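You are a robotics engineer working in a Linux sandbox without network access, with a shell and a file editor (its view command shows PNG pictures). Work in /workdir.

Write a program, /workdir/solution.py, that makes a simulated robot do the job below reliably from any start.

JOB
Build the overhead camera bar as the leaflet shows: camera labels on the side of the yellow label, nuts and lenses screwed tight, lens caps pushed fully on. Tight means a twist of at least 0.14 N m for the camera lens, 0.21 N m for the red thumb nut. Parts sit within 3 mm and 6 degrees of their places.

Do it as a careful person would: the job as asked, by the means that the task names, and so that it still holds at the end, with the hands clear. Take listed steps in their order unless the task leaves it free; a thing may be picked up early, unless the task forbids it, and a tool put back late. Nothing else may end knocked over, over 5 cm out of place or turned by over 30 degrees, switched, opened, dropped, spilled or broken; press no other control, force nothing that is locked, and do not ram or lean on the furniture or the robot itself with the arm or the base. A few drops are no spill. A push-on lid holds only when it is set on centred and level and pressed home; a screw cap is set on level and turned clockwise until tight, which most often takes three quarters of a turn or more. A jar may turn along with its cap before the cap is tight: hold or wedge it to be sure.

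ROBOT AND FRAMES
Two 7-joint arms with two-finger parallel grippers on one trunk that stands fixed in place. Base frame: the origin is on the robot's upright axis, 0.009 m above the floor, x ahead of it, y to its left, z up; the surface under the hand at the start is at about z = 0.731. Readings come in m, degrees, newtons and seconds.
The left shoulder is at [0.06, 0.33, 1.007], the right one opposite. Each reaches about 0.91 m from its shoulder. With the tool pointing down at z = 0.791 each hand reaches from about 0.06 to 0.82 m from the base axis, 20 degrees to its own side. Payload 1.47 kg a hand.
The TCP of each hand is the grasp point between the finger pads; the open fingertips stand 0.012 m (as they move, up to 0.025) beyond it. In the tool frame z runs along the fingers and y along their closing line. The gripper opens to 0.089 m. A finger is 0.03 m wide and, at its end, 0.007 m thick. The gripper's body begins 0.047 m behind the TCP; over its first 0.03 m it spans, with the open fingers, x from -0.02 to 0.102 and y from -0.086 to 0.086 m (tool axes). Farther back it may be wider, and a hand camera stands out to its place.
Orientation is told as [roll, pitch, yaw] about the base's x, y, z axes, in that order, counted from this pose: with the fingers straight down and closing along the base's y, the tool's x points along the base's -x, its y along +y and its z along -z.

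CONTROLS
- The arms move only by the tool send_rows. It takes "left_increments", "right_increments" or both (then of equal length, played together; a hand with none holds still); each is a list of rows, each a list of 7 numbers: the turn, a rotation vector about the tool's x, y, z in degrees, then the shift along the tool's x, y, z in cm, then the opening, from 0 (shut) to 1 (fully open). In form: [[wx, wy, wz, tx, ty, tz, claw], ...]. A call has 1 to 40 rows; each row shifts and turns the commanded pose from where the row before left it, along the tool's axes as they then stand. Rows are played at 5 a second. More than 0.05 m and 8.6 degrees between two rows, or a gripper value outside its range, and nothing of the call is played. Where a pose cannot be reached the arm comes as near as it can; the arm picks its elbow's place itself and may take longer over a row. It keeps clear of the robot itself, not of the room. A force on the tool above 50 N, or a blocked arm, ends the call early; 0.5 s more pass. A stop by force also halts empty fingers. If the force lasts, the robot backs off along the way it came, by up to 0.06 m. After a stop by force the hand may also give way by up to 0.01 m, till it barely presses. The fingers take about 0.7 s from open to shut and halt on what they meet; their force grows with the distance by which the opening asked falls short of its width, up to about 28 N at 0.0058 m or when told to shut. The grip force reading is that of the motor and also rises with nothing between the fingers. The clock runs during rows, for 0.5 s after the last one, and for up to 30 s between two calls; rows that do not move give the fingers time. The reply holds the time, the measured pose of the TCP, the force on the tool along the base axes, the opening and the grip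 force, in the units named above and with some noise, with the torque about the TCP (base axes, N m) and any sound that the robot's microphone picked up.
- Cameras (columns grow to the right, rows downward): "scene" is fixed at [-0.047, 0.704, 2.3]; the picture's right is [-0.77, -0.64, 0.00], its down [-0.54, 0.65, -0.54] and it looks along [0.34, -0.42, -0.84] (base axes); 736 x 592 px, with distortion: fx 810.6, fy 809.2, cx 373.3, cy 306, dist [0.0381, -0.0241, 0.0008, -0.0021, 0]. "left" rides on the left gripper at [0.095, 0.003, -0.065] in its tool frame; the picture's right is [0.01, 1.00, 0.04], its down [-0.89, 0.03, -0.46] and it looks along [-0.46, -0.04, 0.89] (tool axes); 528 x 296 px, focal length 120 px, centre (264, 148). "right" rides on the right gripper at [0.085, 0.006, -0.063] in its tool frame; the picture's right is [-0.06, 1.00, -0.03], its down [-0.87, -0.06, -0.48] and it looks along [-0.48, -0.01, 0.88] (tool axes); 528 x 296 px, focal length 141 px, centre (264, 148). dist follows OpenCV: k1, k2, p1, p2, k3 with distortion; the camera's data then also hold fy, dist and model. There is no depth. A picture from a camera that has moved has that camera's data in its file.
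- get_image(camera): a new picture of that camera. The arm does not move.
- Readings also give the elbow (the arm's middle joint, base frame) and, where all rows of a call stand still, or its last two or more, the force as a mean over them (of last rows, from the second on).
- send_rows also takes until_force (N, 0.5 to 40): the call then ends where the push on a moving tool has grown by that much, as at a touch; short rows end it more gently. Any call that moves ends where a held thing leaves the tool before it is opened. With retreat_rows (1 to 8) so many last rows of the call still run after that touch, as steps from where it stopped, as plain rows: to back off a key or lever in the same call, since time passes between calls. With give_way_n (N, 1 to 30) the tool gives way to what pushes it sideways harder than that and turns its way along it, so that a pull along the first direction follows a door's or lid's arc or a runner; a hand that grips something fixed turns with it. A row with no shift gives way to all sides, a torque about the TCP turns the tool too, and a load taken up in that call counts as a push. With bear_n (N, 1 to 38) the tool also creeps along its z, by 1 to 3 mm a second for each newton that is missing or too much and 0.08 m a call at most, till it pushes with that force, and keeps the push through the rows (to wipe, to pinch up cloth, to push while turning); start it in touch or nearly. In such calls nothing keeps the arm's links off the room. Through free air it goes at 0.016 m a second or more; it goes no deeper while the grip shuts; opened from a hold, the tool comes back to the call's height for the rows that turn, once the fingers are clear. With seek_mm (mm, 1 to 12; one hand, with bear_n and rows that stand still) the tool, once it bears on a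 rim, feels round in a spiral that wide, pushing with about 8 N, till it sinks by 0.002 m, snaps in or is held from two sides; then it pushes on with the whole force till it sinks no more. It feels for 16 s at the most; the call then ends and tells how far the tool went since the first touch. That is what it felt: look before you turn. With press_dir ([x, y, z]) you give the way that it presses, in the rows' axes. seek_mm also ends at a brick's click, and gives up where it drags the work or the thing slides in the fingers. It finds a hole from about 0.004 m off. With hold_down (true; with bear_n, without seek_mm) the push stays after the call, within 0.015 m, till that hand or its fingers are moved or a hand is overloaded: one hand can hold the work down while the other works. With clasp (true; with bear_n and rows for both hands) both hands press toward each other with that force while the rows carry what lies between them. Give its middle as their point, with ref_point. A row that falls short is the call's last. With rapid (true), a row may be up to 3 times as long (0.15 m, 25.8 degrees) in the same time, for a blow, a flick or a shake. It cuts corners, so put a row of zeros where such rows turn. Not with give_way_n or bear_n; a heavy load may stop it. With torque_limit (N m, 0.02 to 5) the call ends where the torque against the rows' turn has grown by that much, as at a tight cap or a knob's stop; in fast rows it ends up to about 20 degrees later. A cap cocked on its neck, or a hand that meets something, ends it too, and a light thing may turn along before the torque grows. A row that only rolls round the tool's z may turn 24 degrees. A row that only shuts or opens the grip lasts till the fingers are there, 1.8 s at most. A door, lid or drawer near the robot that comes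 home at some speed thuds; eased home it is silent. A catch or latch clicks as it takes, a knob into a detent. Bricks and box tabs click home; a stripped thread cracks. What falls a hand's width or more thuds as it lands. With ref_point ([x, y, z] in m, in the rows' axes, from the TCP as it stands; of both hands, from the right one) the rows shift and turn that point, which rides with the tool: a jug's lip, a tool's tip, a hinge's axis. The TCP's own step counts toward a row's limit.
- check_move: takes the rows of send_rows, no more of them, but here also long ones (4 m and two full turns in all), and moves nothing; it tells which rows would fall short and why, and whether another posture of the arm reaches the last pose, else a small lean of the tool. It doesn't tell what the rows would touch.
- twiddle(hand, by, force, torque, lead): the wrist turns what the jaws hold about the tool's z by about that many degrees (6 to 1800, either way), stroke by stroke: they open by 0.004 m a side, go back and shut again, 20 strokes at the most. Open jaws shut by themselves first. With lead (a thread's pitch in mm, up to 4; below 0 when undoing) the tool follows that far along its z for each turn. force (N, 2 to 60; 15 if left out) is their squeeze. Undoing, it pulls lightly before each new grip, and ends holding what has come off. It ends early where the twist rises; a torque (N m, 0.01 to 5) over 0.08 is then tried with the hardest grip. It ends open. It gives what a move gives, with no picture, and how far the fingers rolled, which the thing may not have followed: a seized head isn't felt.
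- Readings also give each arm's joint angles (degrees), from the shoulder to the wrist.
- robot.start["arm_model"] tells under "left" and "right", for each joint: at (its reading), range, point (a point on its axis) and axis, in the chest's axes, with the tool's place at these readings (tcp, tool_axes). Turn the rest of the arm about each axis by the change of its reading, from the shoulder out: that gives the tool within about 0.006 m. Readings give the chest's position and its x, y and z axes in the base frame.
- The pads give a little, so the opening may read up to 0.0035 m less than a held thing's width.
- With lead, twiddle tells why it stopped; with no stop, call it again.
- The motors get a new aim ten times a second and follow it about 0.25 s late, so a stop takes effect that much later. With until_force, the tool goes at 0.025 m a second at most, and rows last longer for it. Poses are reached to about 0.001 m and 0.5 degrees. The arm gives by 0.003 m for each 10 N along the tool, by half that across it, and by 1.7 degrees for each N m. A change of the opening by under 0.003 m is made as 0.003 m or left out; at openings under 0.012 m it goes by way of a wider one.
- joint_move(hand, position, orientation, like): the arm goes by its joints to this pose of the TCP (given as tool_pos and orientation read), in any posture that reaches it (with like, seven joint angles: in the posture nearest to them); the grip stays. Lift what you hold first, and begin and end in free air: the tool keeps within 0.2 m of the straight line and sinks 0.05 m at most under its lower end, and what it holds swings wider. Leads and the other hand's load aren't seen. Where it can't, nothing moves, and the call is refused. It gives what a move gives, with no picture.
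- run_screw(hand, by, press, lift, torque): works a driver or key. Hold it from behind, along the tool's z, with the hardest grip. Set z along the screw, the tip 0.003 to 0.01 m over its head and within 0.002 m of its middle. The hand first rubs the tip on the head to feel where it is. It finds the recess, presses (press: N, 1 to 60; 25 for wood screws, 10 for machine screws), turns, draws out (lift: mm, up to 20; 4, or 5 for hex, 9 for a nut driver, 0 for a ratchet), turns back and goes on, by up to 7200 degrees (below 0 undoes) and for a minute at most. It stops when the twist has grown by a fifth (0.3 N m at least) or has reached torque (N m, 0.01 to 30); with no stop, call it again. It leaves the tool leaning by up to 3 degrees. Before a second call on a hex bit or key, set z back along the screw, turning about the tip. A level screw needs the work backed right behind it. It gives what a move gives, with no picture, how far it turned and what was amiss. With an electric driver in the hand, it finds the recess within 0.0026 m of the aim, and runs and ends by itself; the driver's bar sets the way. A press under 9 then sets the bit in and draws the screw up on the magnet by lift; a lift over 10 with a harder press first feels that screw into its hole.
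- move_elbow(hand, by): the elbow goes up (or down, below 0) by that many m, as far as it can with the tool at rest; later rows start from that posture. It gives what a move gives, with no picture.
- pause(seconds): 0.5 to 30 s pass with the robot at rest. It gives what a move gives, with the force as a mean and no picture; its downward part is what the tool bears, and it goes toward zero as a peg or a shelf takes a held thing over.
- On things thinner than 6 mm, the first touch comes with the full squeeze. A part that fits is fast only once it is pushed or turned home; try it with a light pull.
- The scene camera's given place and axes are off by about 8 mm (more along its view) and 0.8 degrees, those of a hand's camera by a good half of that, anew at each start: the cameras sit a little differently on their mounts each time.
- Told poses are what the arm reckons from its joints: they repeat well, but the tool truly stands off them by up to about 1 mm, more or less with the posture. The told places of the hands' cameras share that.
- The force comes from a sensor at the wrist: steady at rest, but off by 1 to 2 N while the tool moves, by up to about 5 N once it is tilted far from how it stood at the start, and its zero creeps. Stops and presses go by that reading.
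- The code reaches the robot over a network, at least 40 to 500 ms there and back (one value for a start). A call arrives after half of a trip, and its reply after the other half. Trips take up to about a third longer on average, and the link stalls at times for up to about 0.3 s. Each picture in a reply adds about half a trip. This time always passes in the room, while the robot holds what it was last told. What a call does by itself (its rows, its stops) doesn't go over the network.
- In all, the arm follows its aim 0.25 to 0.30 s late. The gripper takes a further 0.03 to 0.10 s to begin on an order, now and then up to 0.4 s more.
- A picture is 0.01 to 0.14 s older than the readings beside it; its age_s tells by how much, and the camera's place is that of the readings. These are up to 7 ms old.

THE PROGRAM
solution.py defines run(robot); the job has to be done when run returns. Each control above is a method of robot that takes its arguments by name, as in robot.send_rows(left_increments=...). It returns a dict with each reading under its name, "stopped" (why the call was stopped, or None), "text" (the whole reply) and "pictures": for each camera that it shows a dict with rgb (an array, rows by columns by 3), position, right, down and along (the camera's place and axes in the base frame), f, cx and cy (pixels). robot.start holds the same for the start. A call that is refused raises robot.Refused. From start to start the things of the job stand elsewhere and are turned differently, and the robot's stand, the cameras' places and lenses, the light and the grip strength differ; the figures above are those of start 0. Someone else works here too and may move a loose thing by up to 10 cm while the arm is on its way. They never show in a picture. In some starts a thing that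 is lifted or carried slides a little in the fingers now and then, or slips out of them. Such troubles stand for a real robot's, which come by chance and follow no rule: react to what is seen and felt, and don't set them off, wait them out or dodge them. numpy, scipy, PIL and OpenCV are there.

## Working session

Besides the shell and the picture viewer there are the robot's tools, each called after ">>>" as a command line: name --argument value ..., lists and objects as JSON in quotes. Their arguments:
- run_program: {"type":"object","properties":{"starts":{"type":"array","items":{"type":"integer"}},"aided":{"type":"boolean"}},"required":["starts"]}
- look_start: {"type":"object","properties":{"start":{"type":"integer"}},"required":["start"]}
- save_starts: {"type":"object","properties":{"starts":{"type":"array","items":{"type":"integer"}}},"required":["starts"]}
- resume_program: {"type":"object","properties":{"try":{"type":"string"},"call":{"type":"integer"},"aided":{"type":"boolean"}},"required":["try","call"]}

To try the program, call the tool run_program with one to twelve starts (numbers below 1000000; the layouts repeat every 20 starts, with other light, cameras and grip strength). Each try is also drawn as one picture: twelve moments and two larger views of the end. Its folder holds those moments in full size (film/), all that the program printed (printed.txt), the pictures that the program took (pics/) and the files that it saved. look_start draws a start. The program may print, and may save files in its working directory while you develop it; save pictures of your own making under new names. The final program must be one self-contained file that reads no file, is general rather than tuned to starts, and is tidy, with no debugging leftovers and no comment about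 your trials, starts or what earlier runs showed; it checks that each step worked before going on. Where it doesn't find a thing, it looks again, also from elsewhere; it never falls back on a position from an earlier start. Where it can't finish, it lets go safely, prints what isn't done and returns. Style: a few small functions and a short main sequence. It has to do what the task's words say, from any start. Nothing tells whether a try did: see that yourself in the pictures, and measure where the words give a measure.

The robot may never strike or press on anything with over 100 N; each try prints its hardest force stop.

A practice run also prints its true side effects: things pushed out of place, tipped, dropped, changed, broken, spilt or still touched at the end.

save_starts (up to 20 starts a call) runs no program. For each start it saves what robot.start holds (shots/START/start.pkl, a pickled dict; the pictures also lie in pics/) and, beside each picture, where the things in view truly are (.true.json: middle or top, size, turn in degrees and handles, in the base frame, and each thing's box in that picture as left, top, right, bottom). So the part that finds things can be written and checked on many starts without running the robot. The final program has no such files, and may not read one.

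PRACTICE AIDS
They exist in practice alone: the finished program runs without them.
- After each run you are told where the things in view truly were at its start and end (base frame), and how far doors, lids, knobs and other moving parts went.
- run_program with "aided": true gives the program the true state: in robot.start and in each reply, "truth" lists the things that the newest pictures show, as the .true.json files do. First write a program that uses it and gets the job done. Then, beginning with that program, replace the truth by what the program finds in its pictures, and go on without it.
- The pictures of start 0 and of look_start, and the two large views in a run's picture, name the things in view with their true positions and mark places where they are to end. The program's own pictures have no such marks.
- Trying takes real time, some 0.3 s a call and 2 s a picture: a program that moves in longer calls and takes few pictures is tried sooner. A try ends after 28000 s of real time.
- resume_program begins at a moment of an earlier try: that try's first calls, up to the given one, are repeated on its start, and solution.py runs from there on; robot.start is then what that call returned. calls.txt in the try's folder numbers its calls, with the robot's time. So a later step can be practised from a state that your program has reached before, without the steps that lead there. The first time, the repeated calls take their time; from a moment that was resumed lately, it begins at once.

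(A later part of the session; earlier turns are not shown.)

```bash
cd /workdir && cat src/c_shapes.py src/d_view.py
```

```text
# ---------------------------------------------------------------- shapes

@dataclass
class Solid:
    """An upright box with round corners, or a cylinder; one without a colour is a hole."""
    centre: np.ndarray
    half: np.ndarray
    corner: float
    colour: tuple

    @cached_property
    def outline(self):
        """Points round its foot, and the direction of the outline at each."""
        angles = (np.arange(65) + 0.5) * np.pi / 32
        rim = np.c_[np.cos(angles), np.sin(angles)]
        rim = np.sign(rim) * (self.half[:2] - self.corner) + rim * self.corner
        along = np.r_[0, np.cumsum(norm(np.diff(rim, axis=0), axis=1))]
        stops = np.linspace(0, along[-1], 4 * int(3 + along[-1] / 0.01), endpoint=False)
        points, ahead = (np.stack([np.interp(at, along, rim[:, 0]), np.interp(at, along, rim[:, 1]), 0 * at], 1)
                         for at in (stops, stops + 1e-4))
        return points + self.centre - self.half * Z, unit(ahead - points)

    def faces(self):
        """Points on its faces, and at each the outward normal times the area that it stands for."""
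        foot, direction = (values[::2] for values in self.outline)
        height = 2 * self.half * Z
        side = np.cross(direction, height / 3) * norm(foot[1] - foot[0])
        grid = np.mgrid[-4:5, -4:5, 0:1].reshape(3, -1).T * self.half / 4.5 + self.centre
        grid = grid[self.distance(grid) < 0]
        top = 0 * grid + Z * self.half[0] * self.half[1] / 4.5 ** 2
        return (np.vstack([grid + height / 2, grid - height / 2] + [foot + height * k / 6 for k in (1, 3, 5)]),
                np.vstack([top, -top] + [side] * 3))

    def edges(self, eye):
        """Points on the edges that may show from the eye, and the edges' directions."""
        foot, direction = self.outline
        height = 2 * self.half * Z
        if height[2] < 2 * MM:
            return foot + height, direction
        points, directions = [foot, foot + height], [direction, direction]
        if self.colour and self.distance(eye * LEVEL + self.centre * Z) > MM:
            bearing = wrap(heading((foot - eye).T) - heading(self.centre - eye))
            rungs = np.linspace(0, 1, int(2 + height[2] / 0.0025))[1:-1, None]
            points += [foot[bearing.argmin()] + rungs * height, foot[bearing.argmax()] + rungs * height]
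            directions += [Z + 0 * rungs] * 2
        return np.vstack(points), np.vstack(directions)

    def distance(self, points):
        beyond = np.abs(points - self.centre) - self.half
        inset = beyond[..., :2] + self.corner
        across = norm(np.maximum(inset, 0), axis=-1) + np.minimum(inset.max(-1), 0) - self.corner
        return np.maximum(across, beyond[..., 2])

    def hides(self, points, eye):
        """Whether it stands between each point and the eye."""
        start, ray, half = points - self.centre, eye - points + 1e-9, self.half - 0.3 * MM
        is_round = self.corner >= self.half[0]
        half[:2] -= 0 if is_round else 0.3 * self.corner
        ends = np.sort([(-half - start) / ray, (half - start) / ray], axis=0)
        enter, leave = np.maximum(ends[0].max(-1), 0), np.minimum(ends[1].min(-1), 1)
        if is_round:
            length = (ray[..., :2] ** 2).sum(-1)
            nearest = -(start[..., :2] * ray[..., :2]).sum(-1) / length
            chord = np.sqrt(np.maximum(nearest ** 2 + (half[0] ** 2 - (start[..., :2] ** 2).sum(-1)) / length, 0))
            enter, leave = np.maximum(enter, nearest - chord), np.minimum(leave, nearest + chord)
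        return enter < leave


def box(colour, length, width, low, high, corner=0.0, x=0.0, y=0.0):
    """A solid from measures in millimetres."""
    return Solid(np.array([x, y, (low + high) / 2]) * MM, np.array([length, width, high - low]) * MM / 2,
                 corner * MM, colour)


def disc(colour, diameter, low, high, x=0.0, y=0.0):
    return box(colour, diameter, diameter, low, high, diameter / 2, x, y)


class Shape:
    def __init__(self, *solids):
        self.solids = solids
        self.bodies = [solid for solid in solids if solid.colour and solid.half[:2].min() > 2 * MM]
        low = np.min([solid.centre - solid.half for solid in self.bodies], axis=0)
        high = np.max([solid.centre + solid.half for solid in self.bodies], axis=0)
        self.bounds = Solid((low + high) / 2, (high - low) / 2, 0.0, HOLE)

    @cached_property
    def skin(self):
        """The points of the faces that lie open, their weighted normals and their colours."""
        faces = [(*solid.faces(), solid.colour) for solid in self.solids if solid.colour]
        points, normals, colours = map(np.vstack, zip(*(np.broadcast_arrays(*face) for face in faces)))
        bare = np.all([solid.distance(points + unit(normals) * (1e-4 if solid.colour else -1e-4)) > 0
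                       for solid in self.solids], axis=0)
        return points[bare], normals[bare], colours[bare]


# Colours are shares of the table's own; sizes are nominal, and their common scale is measured.
HOLE, PALE, DARK, BLUE = None, (0.95, 0.97, 1.04), (0.3, 0.3, 0.34), (0.2, 0.36, 0.7)
YELLOW, RED, ORANGE = (1.0, 0.8, 0.28), (0.56, 0.19, 0.14), (0.97, 0.51, 0.23)
POCKETS, STUDS = (-125, 0, 125), (-62.5, 62.5)
PRINTED_CAPS = [disc(ORANGE, 22, -1, 0.2, 45.4, y) for y in (-32.5, -97.5, -162.5)]
SHAPES = {
    "bar": Shape(box(PALE, 350, 56, 0, 20, 3), box(YELLOW, 110, 2, 4, 18, y=-27.3),
                 *(box(HOLE, 42.5, 42.5, 14, 20, x=x) for x in POCKETS), *(disc(PALE, 6, 20, 71.5, x) for x in STUDS)),
    "plate": Shape(box(DARK, 310, 46, 0, 5, 5), *(disc(HOLE, 34, 0, 5, x) for x in POCKETS),
                   *(disc(HOLE, 7, 0, 5, x) for x in STUDS)),
    "camera": Shape(box(BLUE, 40, 40, 0, 36, 2.5), box(PALE, 33, 2, 12, 31, y=-19.3), box(DARK, 13, 2, 17, 23, y=19.3),
                    disc(DARK, 32, 36, 44), disc(HOLE, 27.5, 38, 44)),
    "cap": Shape(disc(ORANGE, 38, 0, 12), disc(HOLE, 33.2, 0, 9)),
    "nut": Shape(disc(RED, 27, 5, 17), disc(RED, 16, 0, 5), disc(HOLE, 7, 0, 17)),
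    "lens": Shape(disc(PALE, 25.4, 0, 4), disc(DARK, 32, 4, 38), disc(PALE, 32.4, 20, 22.5), disc(DARK, 30.5, 38, 40)),
    "ring light": Shape(disc(PALE, 54, 0, 14), disc(HOLE, 33.2, 0, 14),
                        *(disc(DARK, 3.6, 13, 14.2, *22 * turn(z=30 * k)[:2, 0]) for k in range(12))),
    "spacer": Shape(disc(PALE, 17.6, 0, 30), disc(HOLE, 7, 0, 30)),
    "camera mount": Shape(disc(DARK, 32, 36, 44)),
    "printed caps": Shape(*PRINTED_CAPS),
    "leaflet": Shape(box(PALE, 320, 410, -1, 0, x=160), box(DARK, 24, 164, -1, 0.1, x=45.4, y=-97.5), *PRINTED_CAPS),
    "leaflet stand": Shape(box(PALE, 330, 414, -10, 3, x=162), box(PALE, 330, 360, -200, 0, x=165)),
    "plate rest": Shape(*(box(PALE, 30, 70, -11, 0, x=x) for x in (-65, 65))),
}


@cache
def hand_shape(gap):
    """The gripper in its tool frame, with each finger so many millimetres from the middle."""
    tip = finger_length(2 * gap * MM) / MM
    fingers = [solid for side in (1, -1) for solid in (
        box(DARK, 31, 8, tip - 25, tip, y=side * (gap + 4)), box(DARK, 32, 14, tip - 50, tip - 25, y=side * (gap + 7)),
        box(DARK, 36, 24, -50, tip - 45, y=side * (gap + 18)))]
    return Shape(*fingers, box(DARK, 40, 2 * gap + 86, -80, -47), box(PALE, 76, 110, -160, -62))


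@cache
def hand_points(gap):
    """Points all over the gripper, its plug and camera, and the wrist."""
    rest = Shape(box(DARK, 26, 38, -122, -77, x=-45), box(DARK, 40, 34, -110, -58, x=90), disc(PALE, 110, -240, -150))
    return np.vstack([hand_shape(gap).skin[0][::2], rest.skin[0][::2]])


@dataclass(eq=False)
class Thing:
    kind: str
    pose: np.ndarray
    scale: float = 1.0
    score: float = 0.0

    @cached_property
    def shape(self):
        return SHAPES[self.kind]

    @property
    def frame(self):
        """From the measures of its shape to the base frame."""
        return self.pose @ np.diag([self.scale] * 3 + [1])

    @property
    def centre(self):
        return apply(self.frame, self.shape.bounds.centre)

    @property
    def foot(self):
        return self.centre[2] - self.extent(Z)

    @property
    def upright(self):
        return self.pose[2, 2] > 0.5 and not self.askew

    @property
    def lying(self):
        return abs(self.pose[2, 2]) < 0.7

    @property
    def askew(self):
        return np.abs(self.pose[2, :3]).max() < 0.99999

    @property
    def points(self):
        return apply(self.frame, self.shape.skin[0])

    def extent(self, direction):
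        """How far it reaches from its centre along one of its axes, given in the base frame."""
        return self.scale * self.shape.bounds.half[np.abs(direction @ self.pose[:3, :3]).argmax()]

    def moved(self, pose):
        copy = Thing(self.kind, pose, self.scale)
        copy.shape = self.shape
        return copy

    def resized(self, scale):
        copy = replace(self, scale=scale)
        return replace(copy, pose=shift(*(self.centre - copy.centre) * LEVEL) @ self.pose)

    def turned(self, rotation, floor):
        """A copy, turned about its own centre and axes, that rests on the floor."""
        copy = self.moved(self.pose @ rotation)
        return self.moved(shift(*self.centre * LEVEL + (floor + copy.extent(Z)) * Z - copy.centre) @ copy.pose)

    def levelled(self):
        up = self.pose[2, :3]
        rotation, _ = Rotation.align_vectors(up, up * (np.abs(up) == np.abs(up).max()))
        return self.turned(turn(*rotation.as_rotvec(degrees=True)), self.foot)

    def distance(self, points):
        """How near the nearest point comes to it, up to 0.1 m."""
        local = apply(inv(self.frame), np.atleast_2d(points))
        local = local[self.shape.bounds.distance(local) < 0.1]
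        return min(solid.distance(local).min() for solid in self.shape.bodies) * self.scale if len(local) else 0.1

    def overlap(self, other):
        """The share of it that lies inside another thing."""
        points, normals, _ = self.shape.skin
        points = apply(inv(other.frame) @ self.frame, points - 2 * MM * unit(normals))
        filled, hollow = np.zeros((2, len(points)), bool)
        for solid in other.shape.solids:
            (filled if solid.colour else hollow)[solid.distance(points) < 0] = True
        return np.average(filled & ~hollow, weights=norm(normals, axis=1))

    def hides(self, points, eye):
        back = inv(self.frame)
        points, eye = apply(back, points), apply(back, eye)
        hidden = self.shape.bounds.hides(points, eye)
        if hidden.any():
            hidden[hidden] = np.any([solid.hides(points[hidden], eye) for solid in self.shape.bodies], axis=0)
        return hidden

    def top_view(self):
        """The points of it that show from above, the area that each stands for, and their colours."""
        _, normals, colours = self.shape.skin
        return self.points, np.maximum(normals @ self.pose[2, :3], 0) * ~self.hides(self.points, 10 * Z), colours

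    def edges(self, eye):
        """Points and directions, in its own measures, of the edges that may show from the eye."""
        eye = apply(inv(self.frame), eye)
        return map(np.vstack, zip(*(solid.edges(eye) for solid in self.shape.solids)))


# ---------------------------------------------------------------- measuring in pictures

TABLE_GUESS = 0.74
CORNERS = np.array(list(itertools.product((-1, 1), repeat=3)))


def sample(image, pixels):
    flat = np.float32(pixels).reshape(len(pixels), -1, 2)
    values = cv2.remap(image, flat, None, cv2.INTER_LINEAR, borderMode=cv2.BORDER_REPLICATE)
    return values.reshape(pixels.shape[:-1] + image.shape[2:])


def likeness(seen, colour):
    """How alike two colours are, from 0 to 1; a shadow counts for less than a change of hue."""
    gap = np.log((seen + 0.1) / np.add(colour, 0.1))
    return np.exp(-(gap.mean(-1) / 0.7) ** 2 - gap.var(-1) / 0.25 ** 2)


class View:
    """A picture from a hand camera."""

    def __init__(self, arm, picture, opening):
        self.arm, self.told = arm, camera_pose(picture)
        self.tool = self.told @ inv(arm.mount)
        self.held = arm.held and arm.held.moved(self.tool @ arm.held.pose)
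        self.focal, self.middle = picture["f"], np.array([picture["cx"], picture["cy"]]) - 0.5
        self.rgb = cv2.GaussianBlur(np.float32(picture["rgb"]), (0, 0), 0.7)
        hand = np.zeros(self.rgb.shape[:2], np.uint8)
        for solid in hand_shape(round(opening / 2 / MM)).solids:
            pixels = self.project(apply(self.tool, solid.centre + CORNERS * solid.half))
            cv2.fillConvexPoly(hand, cv2.convexHull(np.int32(pixels.round())), 1)
        self.clear = ndimage.binary_erosion(hand == 0, iterations=2 if arm.calibrated else 8)
        tabletop = np.mgrid[0.38:0.77:0.01, -0.4:0.4:0.01, 0:1].reshape(3, -1).T + TABLE_GUESS * Z
        tabletop = tabletop[self.shows(tabletop) & (norm(tabletop - self.eye, axis=1) < 0.4)]
        if len(tabletop) > 300:
            arm.white = np.percentile(sample(self.rgb, self.project(tabletop)), 65, axis=0)
        self.white = np.float32(arm.white)

    @property
    def pose(self):
        return self.told @ self.arm.mount_error

    @property
    def eye(self):
        return self.pose[:3, 3]

    def project(self, points):
        local = apply(inv(self.pose), points)
        return local[..., :2] / np.maximum(local[..., 2:], 5 * MM) * self.focal + self.middle

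    def colours(self, points):
        return sample(self.rgb, self.project(points)) / self.white

    def shows(self, points, things=()):
        """Whether each point is in the picture, and behind neither the gripper nor the things."""
        pixels = np.clip(self.project(points).round(), 0, np.array(self.clear.shape[::-1]) - 1).astype(int)
        shown = self.clear[pixels[..., 1], pixels[..., 0]]
        for thing in things:
            shown[shown] = ~thing.hides(points[shown], self.eye)
        return shown

    def blockers(self, thing, others):
        """The thing itself and those of the others that may stand before it."""
        sight = np.linspace(thing.centre, self.eye, 20)
        return {thing} | {other for other in (*others, self.held) if other and norm(sight - other.centre, axis=1).min()
                          < norm(thing.shape.bounds.half) + norm(other.shape.bounds.half)}

    def compare(self, thing, others):
        """The area in pixels over which a thing has its proper colours, and the area that it should show."""
        points, normals, colours = thing.shape.skin
        points, normals = apply(thing.frame, points), normals @ thing.pose[:3, :3].T
        areas = (normals * (self.eye - points)).sum(1) * self.focal ** 2 / norm(self.eye - points, axis=1) ** 3
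        shown = areas > 0
        shown[shown] = self.shows(points[shown], self.blockers(thing, others))
        lit = colours * (0.55 + 0.45 * np.maximum(unit(normals)[:, 2:], 0))
        return areas * shown @ likeness(self.colours(points), lit), areas @ shown

    def contrast(self, pixels, normals):
        """The change of colour across each pixel, as a share of the brightness there."""
        ahead, behind = sample(self.rgb, pixels + 0.7 * normals), sample(self.rgb, pixels - 0.7 * normals)
        return norm(ahead - behind, axis=-1), norm(ahead + behind, axis=-1) / 2 + 40

    def edges(self, thing, others=()):
        """The points of a thing's edges that should show, their pixels and their normals in the picture."""
        points, directions = thing.edges(self.eye)
        shown = self.shows(apply(thing.frame, points), self.blockers(thing, others))
        points, directions = points[shown], directions[shown]
        pixels = self.project(apply(thing.frame, points))
        along = unit(self.project(apply(thing.frame, points + 1e-4 * directions)) - pixels)
        return points, pixels, along[:, ::-1] * [1, -1]

    def match(self, thing, others=(), slack=0):
        """Finds a thing's edges, which may lie some pixels (slack) from where they are expected."""
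        points, pixels, normals = self.edges(thing, others)
        if len(points) < 20:
            return None
        if slack:
            shifts = np.mgrid[-slack:slack + 1, -slack:slack + 1].reshape(2, -1).T
            change, level = self.contrast(pixels[:, None] + shifts, normals[:, None])
            pixels = pixels + shifts[np.tanh(change / level / 0.2).mean(0).argmax()]
        steps = np.arange(-2.5, 2.6, 0.25)
        change, level = self.contrast(pixels[:, None] + steps[:, None] * normals[:, None], normals[:, None])
        change /= level.mean(1, keepdims=True)
        peaks = (change == ndimage.maximum_filter1d(change, 3)) & (np.abs(steps) < 2.5)
        best = (change * peaks * np.exp(-steps ** 2 / 6)).argmax(1)
        strength = (change * peaks)[np.arange(len(best)), best]
        crest = np.maximum(change - 0.7 * strength[:, None], 1e-9) * (np.abs(steps - steps[best, None]) < 1.3)
        offsets = crest @ steps / crest.sum(1)
        return Match(self, thing, points, pixels + offsets[:, None] * normals, normals, np.tanh(strength / 0.1) ** 2)


@dataclass
class Match:
    """Where a view shows points of a thing's edges."""
    view: View
    thing: Thing
    points: np.ndarray
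    pixels: np.ndarray
    normals: np.ndarray
    weights: np.ndarray

    def misses(self):
        return ((self.pixels - self.view.project(apply(self.thing.frame, self.points))) * self.normals).sum(1)

    def quality(self):
        return np.mean(self.weights * np.exp(-self.misses() ** 2))

    def slopes(self):
        """How the edges shift in the picture as the thing moves, as it grows, and as the camera moves."""
        world = apply(self.thing.frame, self.points)
        local = apply(inv(self.view.pose), world)
        pull = np.c_[self.normals, -(self.normals * local[:, :2]).sum(1) / local[:, 2]] * self.view.focal / local[:, 2:]
        push, lever = pull @ self.view.pose[:3, :3].T, world - self.thing.pose[:3, 3]
        return (np.c_[push, np.radians(np.cross(lever, push))], (push * lever).sum(1),
                -np.c_[pull, np.radians(np.cross(local, pull))])


def robust_step(slopes, matches, doubts, tolerance):
    """The change of the unknowns, each within about its doubt, that best removes the misses."""
    misses = np.concatenate([match.misses() for match in matches])
    weights = np.concatenate([match.weights for match in matches]) / (1 + (misses / tolerance) ** 2) ** 2
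    scaled = np.vstack(slopes) * doubts
    return doubts * np.linalg.solve(scaled.T * weights @ scaled + np.eye(len(doubts)), scaled.T * weights @ misses)


def nudged(pose, step):
    return shift(*pose[:3, 3] + step[:3]) @ turn(*step[3:]) @ shift(*-pose[:3, 3]) @ pose


FLAT, UP_AND_DOWN, FREE = np.array([[0.01, 0.01, 0, 0, 0, 5], [0, 0, 0.01, 0, 0, 0], [0.01] * 3 + [5] * 3])


def fit(thing, views, others=(), doubts=FLAT, slack=4):
    """Moves a thing to where the views show it; returns how well its edges then fit, from 0 to 1."""
    for search in (slack, 0, 0):
        matches = [match for view in views if (match := view.match(thing, others, search))]
        if not matches:
            return 0.0
        for tolerance in (2 + search, 1.5, 0.8, 0.8):
            step = robust_step([match.slopes()[0] for match in matches], matches, doubts, tolerance)
            thing.pose = nudged(thing.pose, step)
    return np.average([match.quality() for match in matches], weights=[len(match.points) for match in matches])


def adjust(things, views, arms):
    """Fits the things, their common size and the cameras' seats on the hands to all views at once."""
    doubts = np.r_[0.05, ([0.005] * 3 + [0.5] * 3) * 2, np.tile(FLAT, len(things))]
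    for search in (7, 3, 0, 0, 0):
        matches = [match for view in views for thing in things
                   if norm((thing.centre - view.eye)[:2]) < 0.25 and (match := view.match(thing, things, search))]
        for tolerance in (2 + search, 1.5 + search / 2, 1.5, 0.8):
            slopes = []
            for match in matches:
                block = np.zeros((len(match.points), len(doubts)))
                of_arm, of_thing = 1 + 6 * arms.index(match.view.arm), 13 + 6 * things.index(match.thing)
                block[:, of_thing:of_thing + 6], block[:, 0], block[:, of_arm:of_arm + 6] = match.slopes()
                slopes.append(block)
            step = robust_step(slopes, matches, doubts, tolerance)
            for arm, part in zip(arms, step[1:13].reshape(2, 6)):
                arm.mount_error = arm.mount_error @ shift(*part[:3]) @ turn(*part[3:])
            for thing, part in zip(things, step[13:].reshape(-1, 6)):
                thing.pose = nudged(thing.pose, part)
                thing.scale *= 1 + step[0]
    for arm in arms:
        arm.calibrated = True
```

```bash
cd /workdir && cat src/e_find.py src/f_bench.py
```

```text
# ---------------------------------------------------------------- finding things

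CELL = 0.002
UPRIGHT, LYING, FLIPPED = np.eye(4), turn(y=-90), turn(y=180)
QUARTERS = [turn(z=90 * k) for k in range(4)]
SQUARE = ("bar", "plate", "camera")
SPINS = {"bar": QUARTERS[::2], "camera": QUARTERS, "ring light": [turn(z=yaw) for yaw in (0, 10, 20)]}
UNDERSIDE_WEIGHTS = {"ring light": 0.7, "cap": 1.2}  # a plain face is easier to fit than one with more edges


def best_views(views, thing, count):
    points = thing.points[::7]
    worth = [view.shows(points) @ norm(points - view.eye, axis=1) ** -2 for view in views]
    return [views[k] for k in np.argsort(worth)[::-1][:count] if worth[k] > 0]


def judge(thing, views, others, doubts=FLAT, slack=3):
    """Fits a thing to the views and notes how well its edges and colours then agree with them, from 0 to 1."""
    edges = fit(thing, views[:4], others, doubts, slack)
    alike, area = np.sum([view.compare(thing, others) for view in views[:6]] + [(0, 1)], axis=0)
    thing.score = edges * alike / area * (UNDERSIDE_WEIGHTS.get(thing.kind, 0.9) if thing.pose[2, 2] < -0.7 else 1)
    return thing.score


def label_tint(thing, views, others):
    """Above 0 if a thing is warmer in tint where its label should be than its body, which is paler at a slant."""
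    body, label = thing.shape.solids[:2]
    spots = list(itertools.product((-0.8, -0.7, -0.6, 0.6, 0.7, 0.8), [-1], (-0.5, 0, 0.5)))
    points = apply(thing.frame, label.centre + label.half * spots)
    tints, weights = [0.0], [10.0]
    for view in views:
        red, _, blue = np.log((view.colours(points) + 0.02) / body.colour).T
        facing = np.clip(unit(points - view.eye) @ thing.pose[:3, 1] - 0.15, 0, 0.45)
        tints.extend(red - blue - (0.4 if thing.kind == "bar" else 1.1 - facing))
        weights.extend(facing * view.shows(points, view.blockers(thing, others)) / norm(points - view.eye, axis=1) ** 2)
    return np.average(tints, weights=weights)


def best_way_round(thing, views, others, tumbled=False, slack=3):
    """Of the ways in which a thing can lie with about the same outline, the one that fits the views best."""
    views, floor = best_views(views, thing, 12), thing.foot
    turns = SPINS.get(thing.kind, [UPRIGHT])
    if tumbled and thing.kind == "camera":
        turns = [tip @ spin for spin in turns for tip in [UPRIGHT, FLIPPED] + [side @ LYING for side in turns]]
    elif thing.lying and thing.kind not in SQUARE:
        turns = [turn(*thing.pose[2, :3] * angle) for angle in range(0, 360, 45)]
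    elif tumbled and thing.kind not in SQUARE + ("spacer",):
        turns = [tip @ spin for spin in turns for tip in (UPRIGHT, FLIPPED)]
    best = max((thing.turned(rotation, floor) for rotation in turns),
               key=lambda option: judge(option, views, others, slack=slack))
    if thing.kind in ("bar", "camera"):
        options = [best.turned(spin, floor) for spin in SPINS[thing.kind]]
        best = max(options, key=lambda option: label_tint(option, views, others) + 0.1 * (option is options[0]))
        judge(best, views, others, slack=slack)
    return best


class Plan:
    """The table from above, put together from views, sharp for what lies at a given height."""

    def __init__(self, views, height, others=()):
        eyes = np.array([view.eye[:2] for view in views])
        (x0, y0), (x1, y1) = eyes.min(0) - 0.26, eyes.max(0) + 0.26
        self.points = np.mgrid[x0:x1:CELL, y0:y1:CELL, 0:1][..., 0].transpose(1, 2, 0) + height * Z
        screens = [other for other in others if other.kind == "leaflet"]
        total = np.full(self.points.shape[:2], 0.01)
        colours, grain = np.zeros(self.points.shape), np.zeros(total.shape, complex)
        for view, (row, column) in zip(views, np.int32((eyes - (x0, y0)) / CELL)):
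            near = np.s_[max(row - 130, 0):row + 130, max(column - 130, 0):column + 130]
            points = self.points[near]
            weight = view.shows(points, screens) * (view.eye[2] - height) ** 6 / norm(points - view.eye, axis=-1) ** 8
            seen = view.colours(points)
            ahead, aside = np.gradient(np.log(seen + 0.2), axis=(0, 1))
            squared = ((ahead + 1j * aside) ** 2).mean(-1)
            grain[near] += weight * squared / (np.abs(squared) + 0.05 ** 2)
            colours[near] += weight[..., None] * seen
            total[near] += weight
        # The grain tells how sharp an edge is and, by twice its angle, which way it runs.
        self.colours, self.grain = colours / total[..., None], ndimage.gaussian_filter(grain / total, 0.7)
        tint = np.log(ndimage.gaussian_filter(self.colours, (1, 1, 0)) + 0.02)
        self.bare = (tint.std(-1) < 0.04) & (np.abs(tint.mean(-1)) < 0.65) & (np.abs(self.grain) < 0.3)

    def table(self):
        """The cells that the large patches of bare table enclose."""
        patches = ndimage.label(ndimage.minimum_filter(self.bare, 7))[0]
        cells = np.argwhere((np.bincount(patches.ravel())[patches] * CELL ** 2 > 0.03) & (patches > 0))
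        inside = np.zeros(patches.shape, np.uint8)
        return cv2.fillConvexPoly(inside, cv2.convexHull(np.int32(cells[:, ::-1])), 1) > 0 if len(cells) else True

    def free_spots(self):
        """Places with bare table all round them, those that are handiest for both arms first."""
        free = (ndimage.uniform_filter(np.float32(self.bare), 60) > 0.97) & ndimage.minimum_filter(self.bare, 25)
        spots = self.points[::25, ::25][free[::25, ::25]]
        return sorted((spot for spot in spots if spot[0] > 0.32), key=lambda spot: norm(spot[:2] - (0.42, 0)))[:25]

    def mean_over(self, image, points, weights=1.0):
        """At each cell, the mean of the weighted image over the points, counted from that cell."""
        cells = np.int32(np.round(points[:, :2] / CELL))
        reach = np.abs(cells).max(0)
        kernel = np.zeros(2 * reach + 1, np.float32)
        np.add.at(kernel, tuple((cells + reach).T), weights / len(points))
        return cv2.filter2D(np.float32(image), -1, kernel, borderType=cv2.BORDER_CONSTANT)

    def candidates(self, model, yaws, others):
        """Copies of a model, which stands at the origin, in the places that look most like it."""
        points, directions = model.edges(10 * Z)
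        points, directions = apply(model.frame, points), directions @ model.pose[:3, :3].T
        shown = ~model.hides(points, 10 * Z) & (np.abs(points[:, 2] - self.points[0, 0, 2]) < 0.012)
        points, grain = points[shown], -(directions[shown] @ [1, 1j, 0]) ** 2
        skin, shares, colours = model.top_view()
        alike = likeness(self.colours, np.average(colours, axis=0, weights=shares))
        best, best_yaw = np.zeros(alike.shape), np.zeros(alike.shape)
        for yaw in yaws:
            outline, turned = apply(turn(z=yaw), points), grain * np.exp(2j * np.radians(yaw))
            score = (0.1 + self.mean_over(self.grain.real, outline, turned.real)
                     + self.mean_over(self.grain.imag, outline, turned.imag))
            score *= self.mean_over(alike, apply(turn(z=yaw), skin), shares / shares.mean())
            best, best_yaw = np.maximum(best, score), np.where(score > best, yaw, best_yaw)
        within = model.kind == "printed caps" or self.table()
        peaks = np.argwhere((best == ndimage.maximum_filter(best, 15)) & (best > 0.04) & within)
        for row, column in sorted(peaks, key=lambda cell: -best[tuple(cell)]):
            plumb = self.points[row, column] + np.linspace(-0.02, 0.02, 9)[:, None] * Z
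            guess = model.moved(shift(*plumb[0] * LEVEL) @ turn(z=best_yaw[row, column]) @ model.pose)
            if all(guess.overlap(other) < 0.2 if other.kind == "bar" else other.distance(plumb) > 4 * MM
                   for other in others):
                yield guess


def distinct(things, count):
    """So many of the best fitting things, no two of them in one place."""
    kept = []
    for thing in sorted(things, key=lambda option: -option.score):
        if all(norm(thing.centre - other.centre) > 0.018 for other in kept):
            kept.append(thing)
    return kept[:count]


def find(model, count, views, others, tumbled=False, slack=3):
    """So many things that are most like a model, which rests upright at the origin as they should."""
    rests = [LYING] if model.kind == "lens" else [UPRIGHT]
    if tumbled and model.kind not in SQUARE:
        rests = [UPRIGHT, LYING]
    guesses = []
    for rest in (model.turned(rotation, model.pose[2, 3]) for rotation in rests):
        yaws = range(0, 180, 2) if rest.extent(X) > 0.1 else range(0, 180 if rest.lying else 90, 15)
        skin, shares, _ = rest.top_view()
        height = rest.centre[2] if rest.lying else np.average(skin[:, 2], weights=shares)
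        guesses += itertools.islice(Plan(views, height, others).candidates(rest, yaws, others), count + 2)
    found = [best_way_round(guess, views, others, tumbled, slack) for guess in guesses]
    return distinct([thing for thing in found if all(thing.overlap(other) < 0.2 for other in others)], count)


def settle(thing, views, others):
    """Fits a thing at any height and slant; the more of it is hidden, the less its score counts."""
    for slack in (3, 0):
        judge(thing, views, others, FREE, slack)
    shown, whole = (sum(view.compare(thing, screens)[1] for view in views) for screens in (others, []))
    thing.score *= shown / (whole + 1)
    level = thing.levelled()
    if np.abs(level.points - thing.points)[:, 2].max() < 1.5 * MM:
        thing.pose = level.pose


def find_leaflet(views, table):
    """The leaflet, which leans back on a stand, by its picture of the three caps."""
    model = Thing("printed caps", shift(z=table) @ turn(y=-62))
    guesses = itertools.islice(Plan(views, model.centre[2]).candidates(model, range(-30, 31, 3), []), 5)
    options = [guess.resized(scale) for guess in guesses for scale in (0.94, 1, 1.06)]
    caps = max(options, key=lambda option: judge(option, best_views(views, option, 4), []), default=model)
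    if caps.score < 0.08:
        raise Trouble("the leaflet is not to be seen")
    return max((replace(caps.resized(scale), kind="leaflet") for scale in np.arange(0.9, 1.11, 0.01)),
               key=lambda leaflet: fit(leaflet, best_views(views, leaflet, 8), slack=0))


# ---------------------------------------------------------------- the workplace

CRUISE = 0.16
RECOGNISED, CERTAIN = 0.17, 0.27
REST_HEIGHT = 0.011


class Bench:
    """What is known of the table and the things on it, and how the arms get about over them."""

    def __init__(self, robot, seats):
        self.arms = [Arm(robot, "left"), Arm(robot, "right")]
        self.parked = set()
        self.open_seats = list(seats)
        self.survey_offsets = itertools.cycle((0, 0.05, -0.05))
        self.table, self.scale = TABLE_GUESS, 1.0
        self.bar, self.loose, self.fixtures, self.free_spots = None, [], [], []
        self.last_alarm = np.zeros(3)

    @property
    def things(self):
        return [self.bar] * bool(self.bar) + self.loose + self.fixtures

    def model(self, kind):
        return Thing(kind, shift(z=self.table), self.scale)

    def room(self, points, *but):
        """The distance from the points to the nearest thing."""
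        low, high = points.min(0), points.max(0)
        return min([thing.distance(points) for thing in self.things if thing not in but
                    and norm(np.clip(thing.centre, low, high) - thing.centre) < norm(thing.shape.bounds.half) + 0.06]
                   + [0.06])

    def ease(self, arm, pose, opening, *but):
        """How well an arm can stand at a pose: 0 if it cannot, up to 1 with room and joint travel to spare."""
        angles = arm.joints(pose)
        if not angles or not arm.joints(at_height(pose, self.table + CRUISE)):
            return 0.0
        points = apply(pose, hand_points(round(opening / 2 / MM)))
        room = self.room(points, *but) if points[:, 2].min() > self.table else 0.0
        return np.clip(room / 0.015, 0, 1) * (1 - (angles[6] / 200) ** 2) * min(angles[5] / 40, 1)

    def is_free(self, arm, pose):
        points = hand_points(round(arm.claw * FULL_OPENING / 2 / MM))
        if arm.held:
            points = np.vstack([points, arm.held.points])
        return arm.joints(pose, margin=0.25) and self.room(apply(pose, points)) > 2 * MM

    def lift(self, arm):
        if arm.aim[2, 3] < self.table + CRUISE - 0.01:
            arm.move(at_height(arm.aim, self.table + CRUISE), 0.02)

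    def park(self, arm):
        if arm not in self.parked:
            self.lift(arm)
            arm.move(arm.drawn_in(at_height(arm.aim, 1.0)))
            arm.swing(tool_pose([0.3, arm.side * 0.62, 1.02], arm.side * 50))
            self.parked.add(arm)

    def go_over(self, arm, goal):
        """Takes a hand to the cruising height over a pose, with the other arm out of its way."""
        self.park(self.arms[arm is self.arms[0]])
        self.parked.discard(arm)
        self.lift(arm)
        goal = at_height(goal, self.table + CRUISE)
        for stops in ([goal], [arm.drawn_in(goal), goal], [arm.drawn_in(arm.aim), arm.drawn_in(goal), goal]):
            if all(self.is_free(arm, pose) for leg in zip([arm.aim] + stops, stops) for pose in arm.way(*leg)[1:]):
                break
        else:
            raise Trouble("there is no free way")
        for stop in stops:
            arm.move(stop)
            if abs(arm.read("joint angles")[2]) > 28:
                with contextlib.suppress(Trouble):
                    arm.swing(stop)

    def view_of(self, arm, point, stands):
        """A list with a view of a point from the first stand, a camera's spot and yaw, that will do, if any."""
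        for (spot, yaw), lean in itertools.product(stands, (0, 15, 30)):
            pose = tool_pose(spot * LEVEL + (self.table + CRUISE) * Z, yaw, lean)
            pose = shift(*(spot - (pose @ arm.mount)[:3, 3]) * LEVEL) @ pose
            right, down, ahead = apply(inv(pose @ arm.mount), point)
            if abs(right) < 1.2 * ahead and -0.7 < down / ahead < 0.25 and self.ease(arm, pose, FULL_OPENING) > 0.3:
                self.go_over(arm, pose)
                return [arm.look()]
        return []

    def look_round(self, thing):
        """Views of a thing from three sides, one of them that of its label."""
        arm = min(self.arms, key=lambda arm: norm(thing.centre - arm.shoulder) + 0.15 * (arm in self.parked))
        views, outward = [], heading(thing.centre - arm.shoulder)
        sides = sorted(wrap(heading(-thing.pose[:, 1]) + np.array([0, 120, 240]) - outward))
        for side in sides[::1 if arm.yaw(arm.aim) < outward else -1]:
            stands = [(thing.centre + away * turn(z=outward + aside)[:3, 0], outward + aside - twist)
                      for aside in wrap(side + np.array([0, 25, -25, 50, -50, 75, -75])) for away in (0.16, 0.12)
                      for twist in np.clip(aside, -80, 80) * np.array([0.6, 1, 0])]
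            views += self.view_of(arm, thing.centre, stands)
        return views

    def inspect(self, thing, may_have_fallen=False):
        """Looks closely at a thing to learn how it lies; if it is gone, looks nearby, and then all over."""
        others = [other for other in self.things if other is not thing]
        for _ in range(3):
            views, expected = self.look_round(thing), thing.centre
            found = [best_way_round(thing, views, others, tumbled=may_have_fallen or thing.kind == "lens")]
            if views and (found[0].score < CERTAIN or thing.kind in ("bar", "plate") or may_have_fallen):
                found += self.search(thing, 1, views, others, may_have_fallen) + self.search_bar(thing.kind, views)
            best = max(found, key=lambda option: option.score * (norm(option.centre - expected) < 0.16))
            if best.score < RECOGNISED:
                break
            thing.pose, thing.score = best.pose, best.score
            if self.bar.distance(thing.centre) < 0.03:
                fit(self.bar, views, self.things)
            if norm(thing.centre - expected) < 0.03:
                return
        self.survey()
        raise Trouble(f"the {thing.kind} was not where it should be")

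    def survey(self):
        """Looks over the whole table, from new places each time, for the bar and the parts that are still loose."""
        views, offset = [], next(self.survey_offsets)
        for arm in sorted(self.arms, key=lambda arm: arm in self.parked):
            for row, (x, twist) in enumerate(((0.36, 130), (0.5, 70), (0.77, 0), (0.64, -70))):
                for y in (0.07, 0.23, 0.39, 0.55, 0.68)[::1 if row % 2 else -1]:
                    spot = np.array([x, arm.side * y + offset, self.table])
                    yaws = heading(spot - arm.shoulder) + arm.side * twist * np.array([1, 0.5, 0])
                    views += self.view_of(arm, spot + 0.07 * X * (twist == 0), [(spot, yaw) for yaw in yaws])
        if not self.fixtures:
            self.calibrate(views)
        self.recognise(views)

    def calibrate(self, views):
        """Measures the size of the kit, the cameras' seats and the table's height, and finds what stands fixed."""
        def easily_seen(slack):
            return [thing for kind in ("camera", "cap", "nut", "ring light")
                    for thing in find(self.model(kind), self.missing(kind), views, [], slack=slack)]

        if len(things := easily_seen(slack=7)) < 4:
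            raise Trouble("the kit is not to be seen")
        adjust(things, views, self.arms)
        self.scale, self.free_spots = things[0].scale, Plan(views, self.table).free_spots()
        self.touch_table()
        self.bar = self.find_one(self.model("bar"), views)
        adjust([self.bar] + easily_seen(slack=3), views, self.arms)
        self.scale = self.bar.scale
        plate = self.find_one(self.model("plate"), views)
        leaflet = find_leaflet(views, self.table)
        self.fixtures = [leaflet, replace(leaflet, kind="leaflet stand"), replace(plate, kind="plate rest")]

    def touch_table(self):
        """Feels for the table top: the pictures tell only how high the cameras are over it."""
        arm = min(self.arms, key=lambda arm: arm in self.parked)
        pose = tool_pose(self.free_spots[0] + finger_length(0) * Z, heading(self.free_spots[0] - arm.shoulder))
        arm.claw = 0.0
        self.go_over(arm, pose)
        arm.move(shift(z=0.04) @ pose)
        if not arm.lower(pose[2, 3] - 0.04, MM, 2.5):
            raise Trouble("the table is not to be felt")
        error = arm.pose[2, 3] - pose[2, 3]
        self.lift(arm)
        self.table += error
        for each in self.arms:
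            each.mount_error = inv(each.mount) @ shift(z=-error) @ each.mount @ each.mount_error

    def missing(self, kind):
        return sum(seat.kind == kind for seat in self.open_seats)

    def search(self, like, count, views, others, may_have_fallen=False):
        """So many things like a given one: lying in the usual way or, failing that, in any other."""
        others, found = [other for other in others if other.kind != "plate rest"], []
        for tumbled in (False, like.kind != "bar"):
            if sum(thing.score > CERTAIN for thing in found) < count or may_have_fallen:
                model = like.moved(shift(z=self.table + REST_HEIGHT * (like.kind == "plate" and not tumbled)))
                found = distinct(found + find(model, count, views, others, tumbled), count)
        return found

    def search_bar(self, kind, views):
        """What looks like the part that is due and lies on the bar, in its seat or in any other way."""
        seat, others = self.open_seats[0], [thing for thing in self.things if thing.kind != kind]
        if kind != seat.kind:
            return []
        found = [best_way_round(seat.part(self.bar, height), views, others) for height in (seat.rest, seat.entry)]
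        for height in {20, 55, seat.entry}:
            model = Thing(kind, shift(z=seat.part(self.bar, height).foot), self.scale)
            found += find(model, 2, best_views(views, self.bar, 8), others, tumbled=True)
        for thing in found:
            settle(thing, best_views(views, thing, 6), others)
        return [thing for thing in found if self.bar.distance(thing.points) < 3 * MM and thing.overlap(self.bar) < 0.2]

    def find_one(self, like, views):
        found = self.search(like, 1, views, self.fixtures)
        if not found or found[0].score < RECOGNISED:
            raise Trouble(f"the {like.kind} is not to be seen")
        return found[0]

    def recognise(self, views):
        self.bar, self.loose = self.find_one(self.bar, views), []
        for kind in ("plate", "camera", "cap", "nut", "lens", "ring light", "spacer"):
            found = self.search(self.model(kind), self.missing(kind), views, self.things)
            found += self.search_bar(kind, views)
            self.loose += [thing for thing in distinct(found, self.missing(kind)) if thing.score > RECOGNISED]

    def add_to_bar(self, seat):
        part = seat.part(self.bar)
        place = np.array([seat.along, 0, seat.home]) * MM
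        self.bar.shape = Shape(*self.bar.shape.solids, *(replace(solid, centre=solid.centre + place)
                                                         for solid in part.shape.solids if solid.half.max() > 2 * MM))
        self.loose = [thing for thing in self.loose if norm(thing.centre - part.centre) > 0.015]
        self.open_seats.remove(seat)
```

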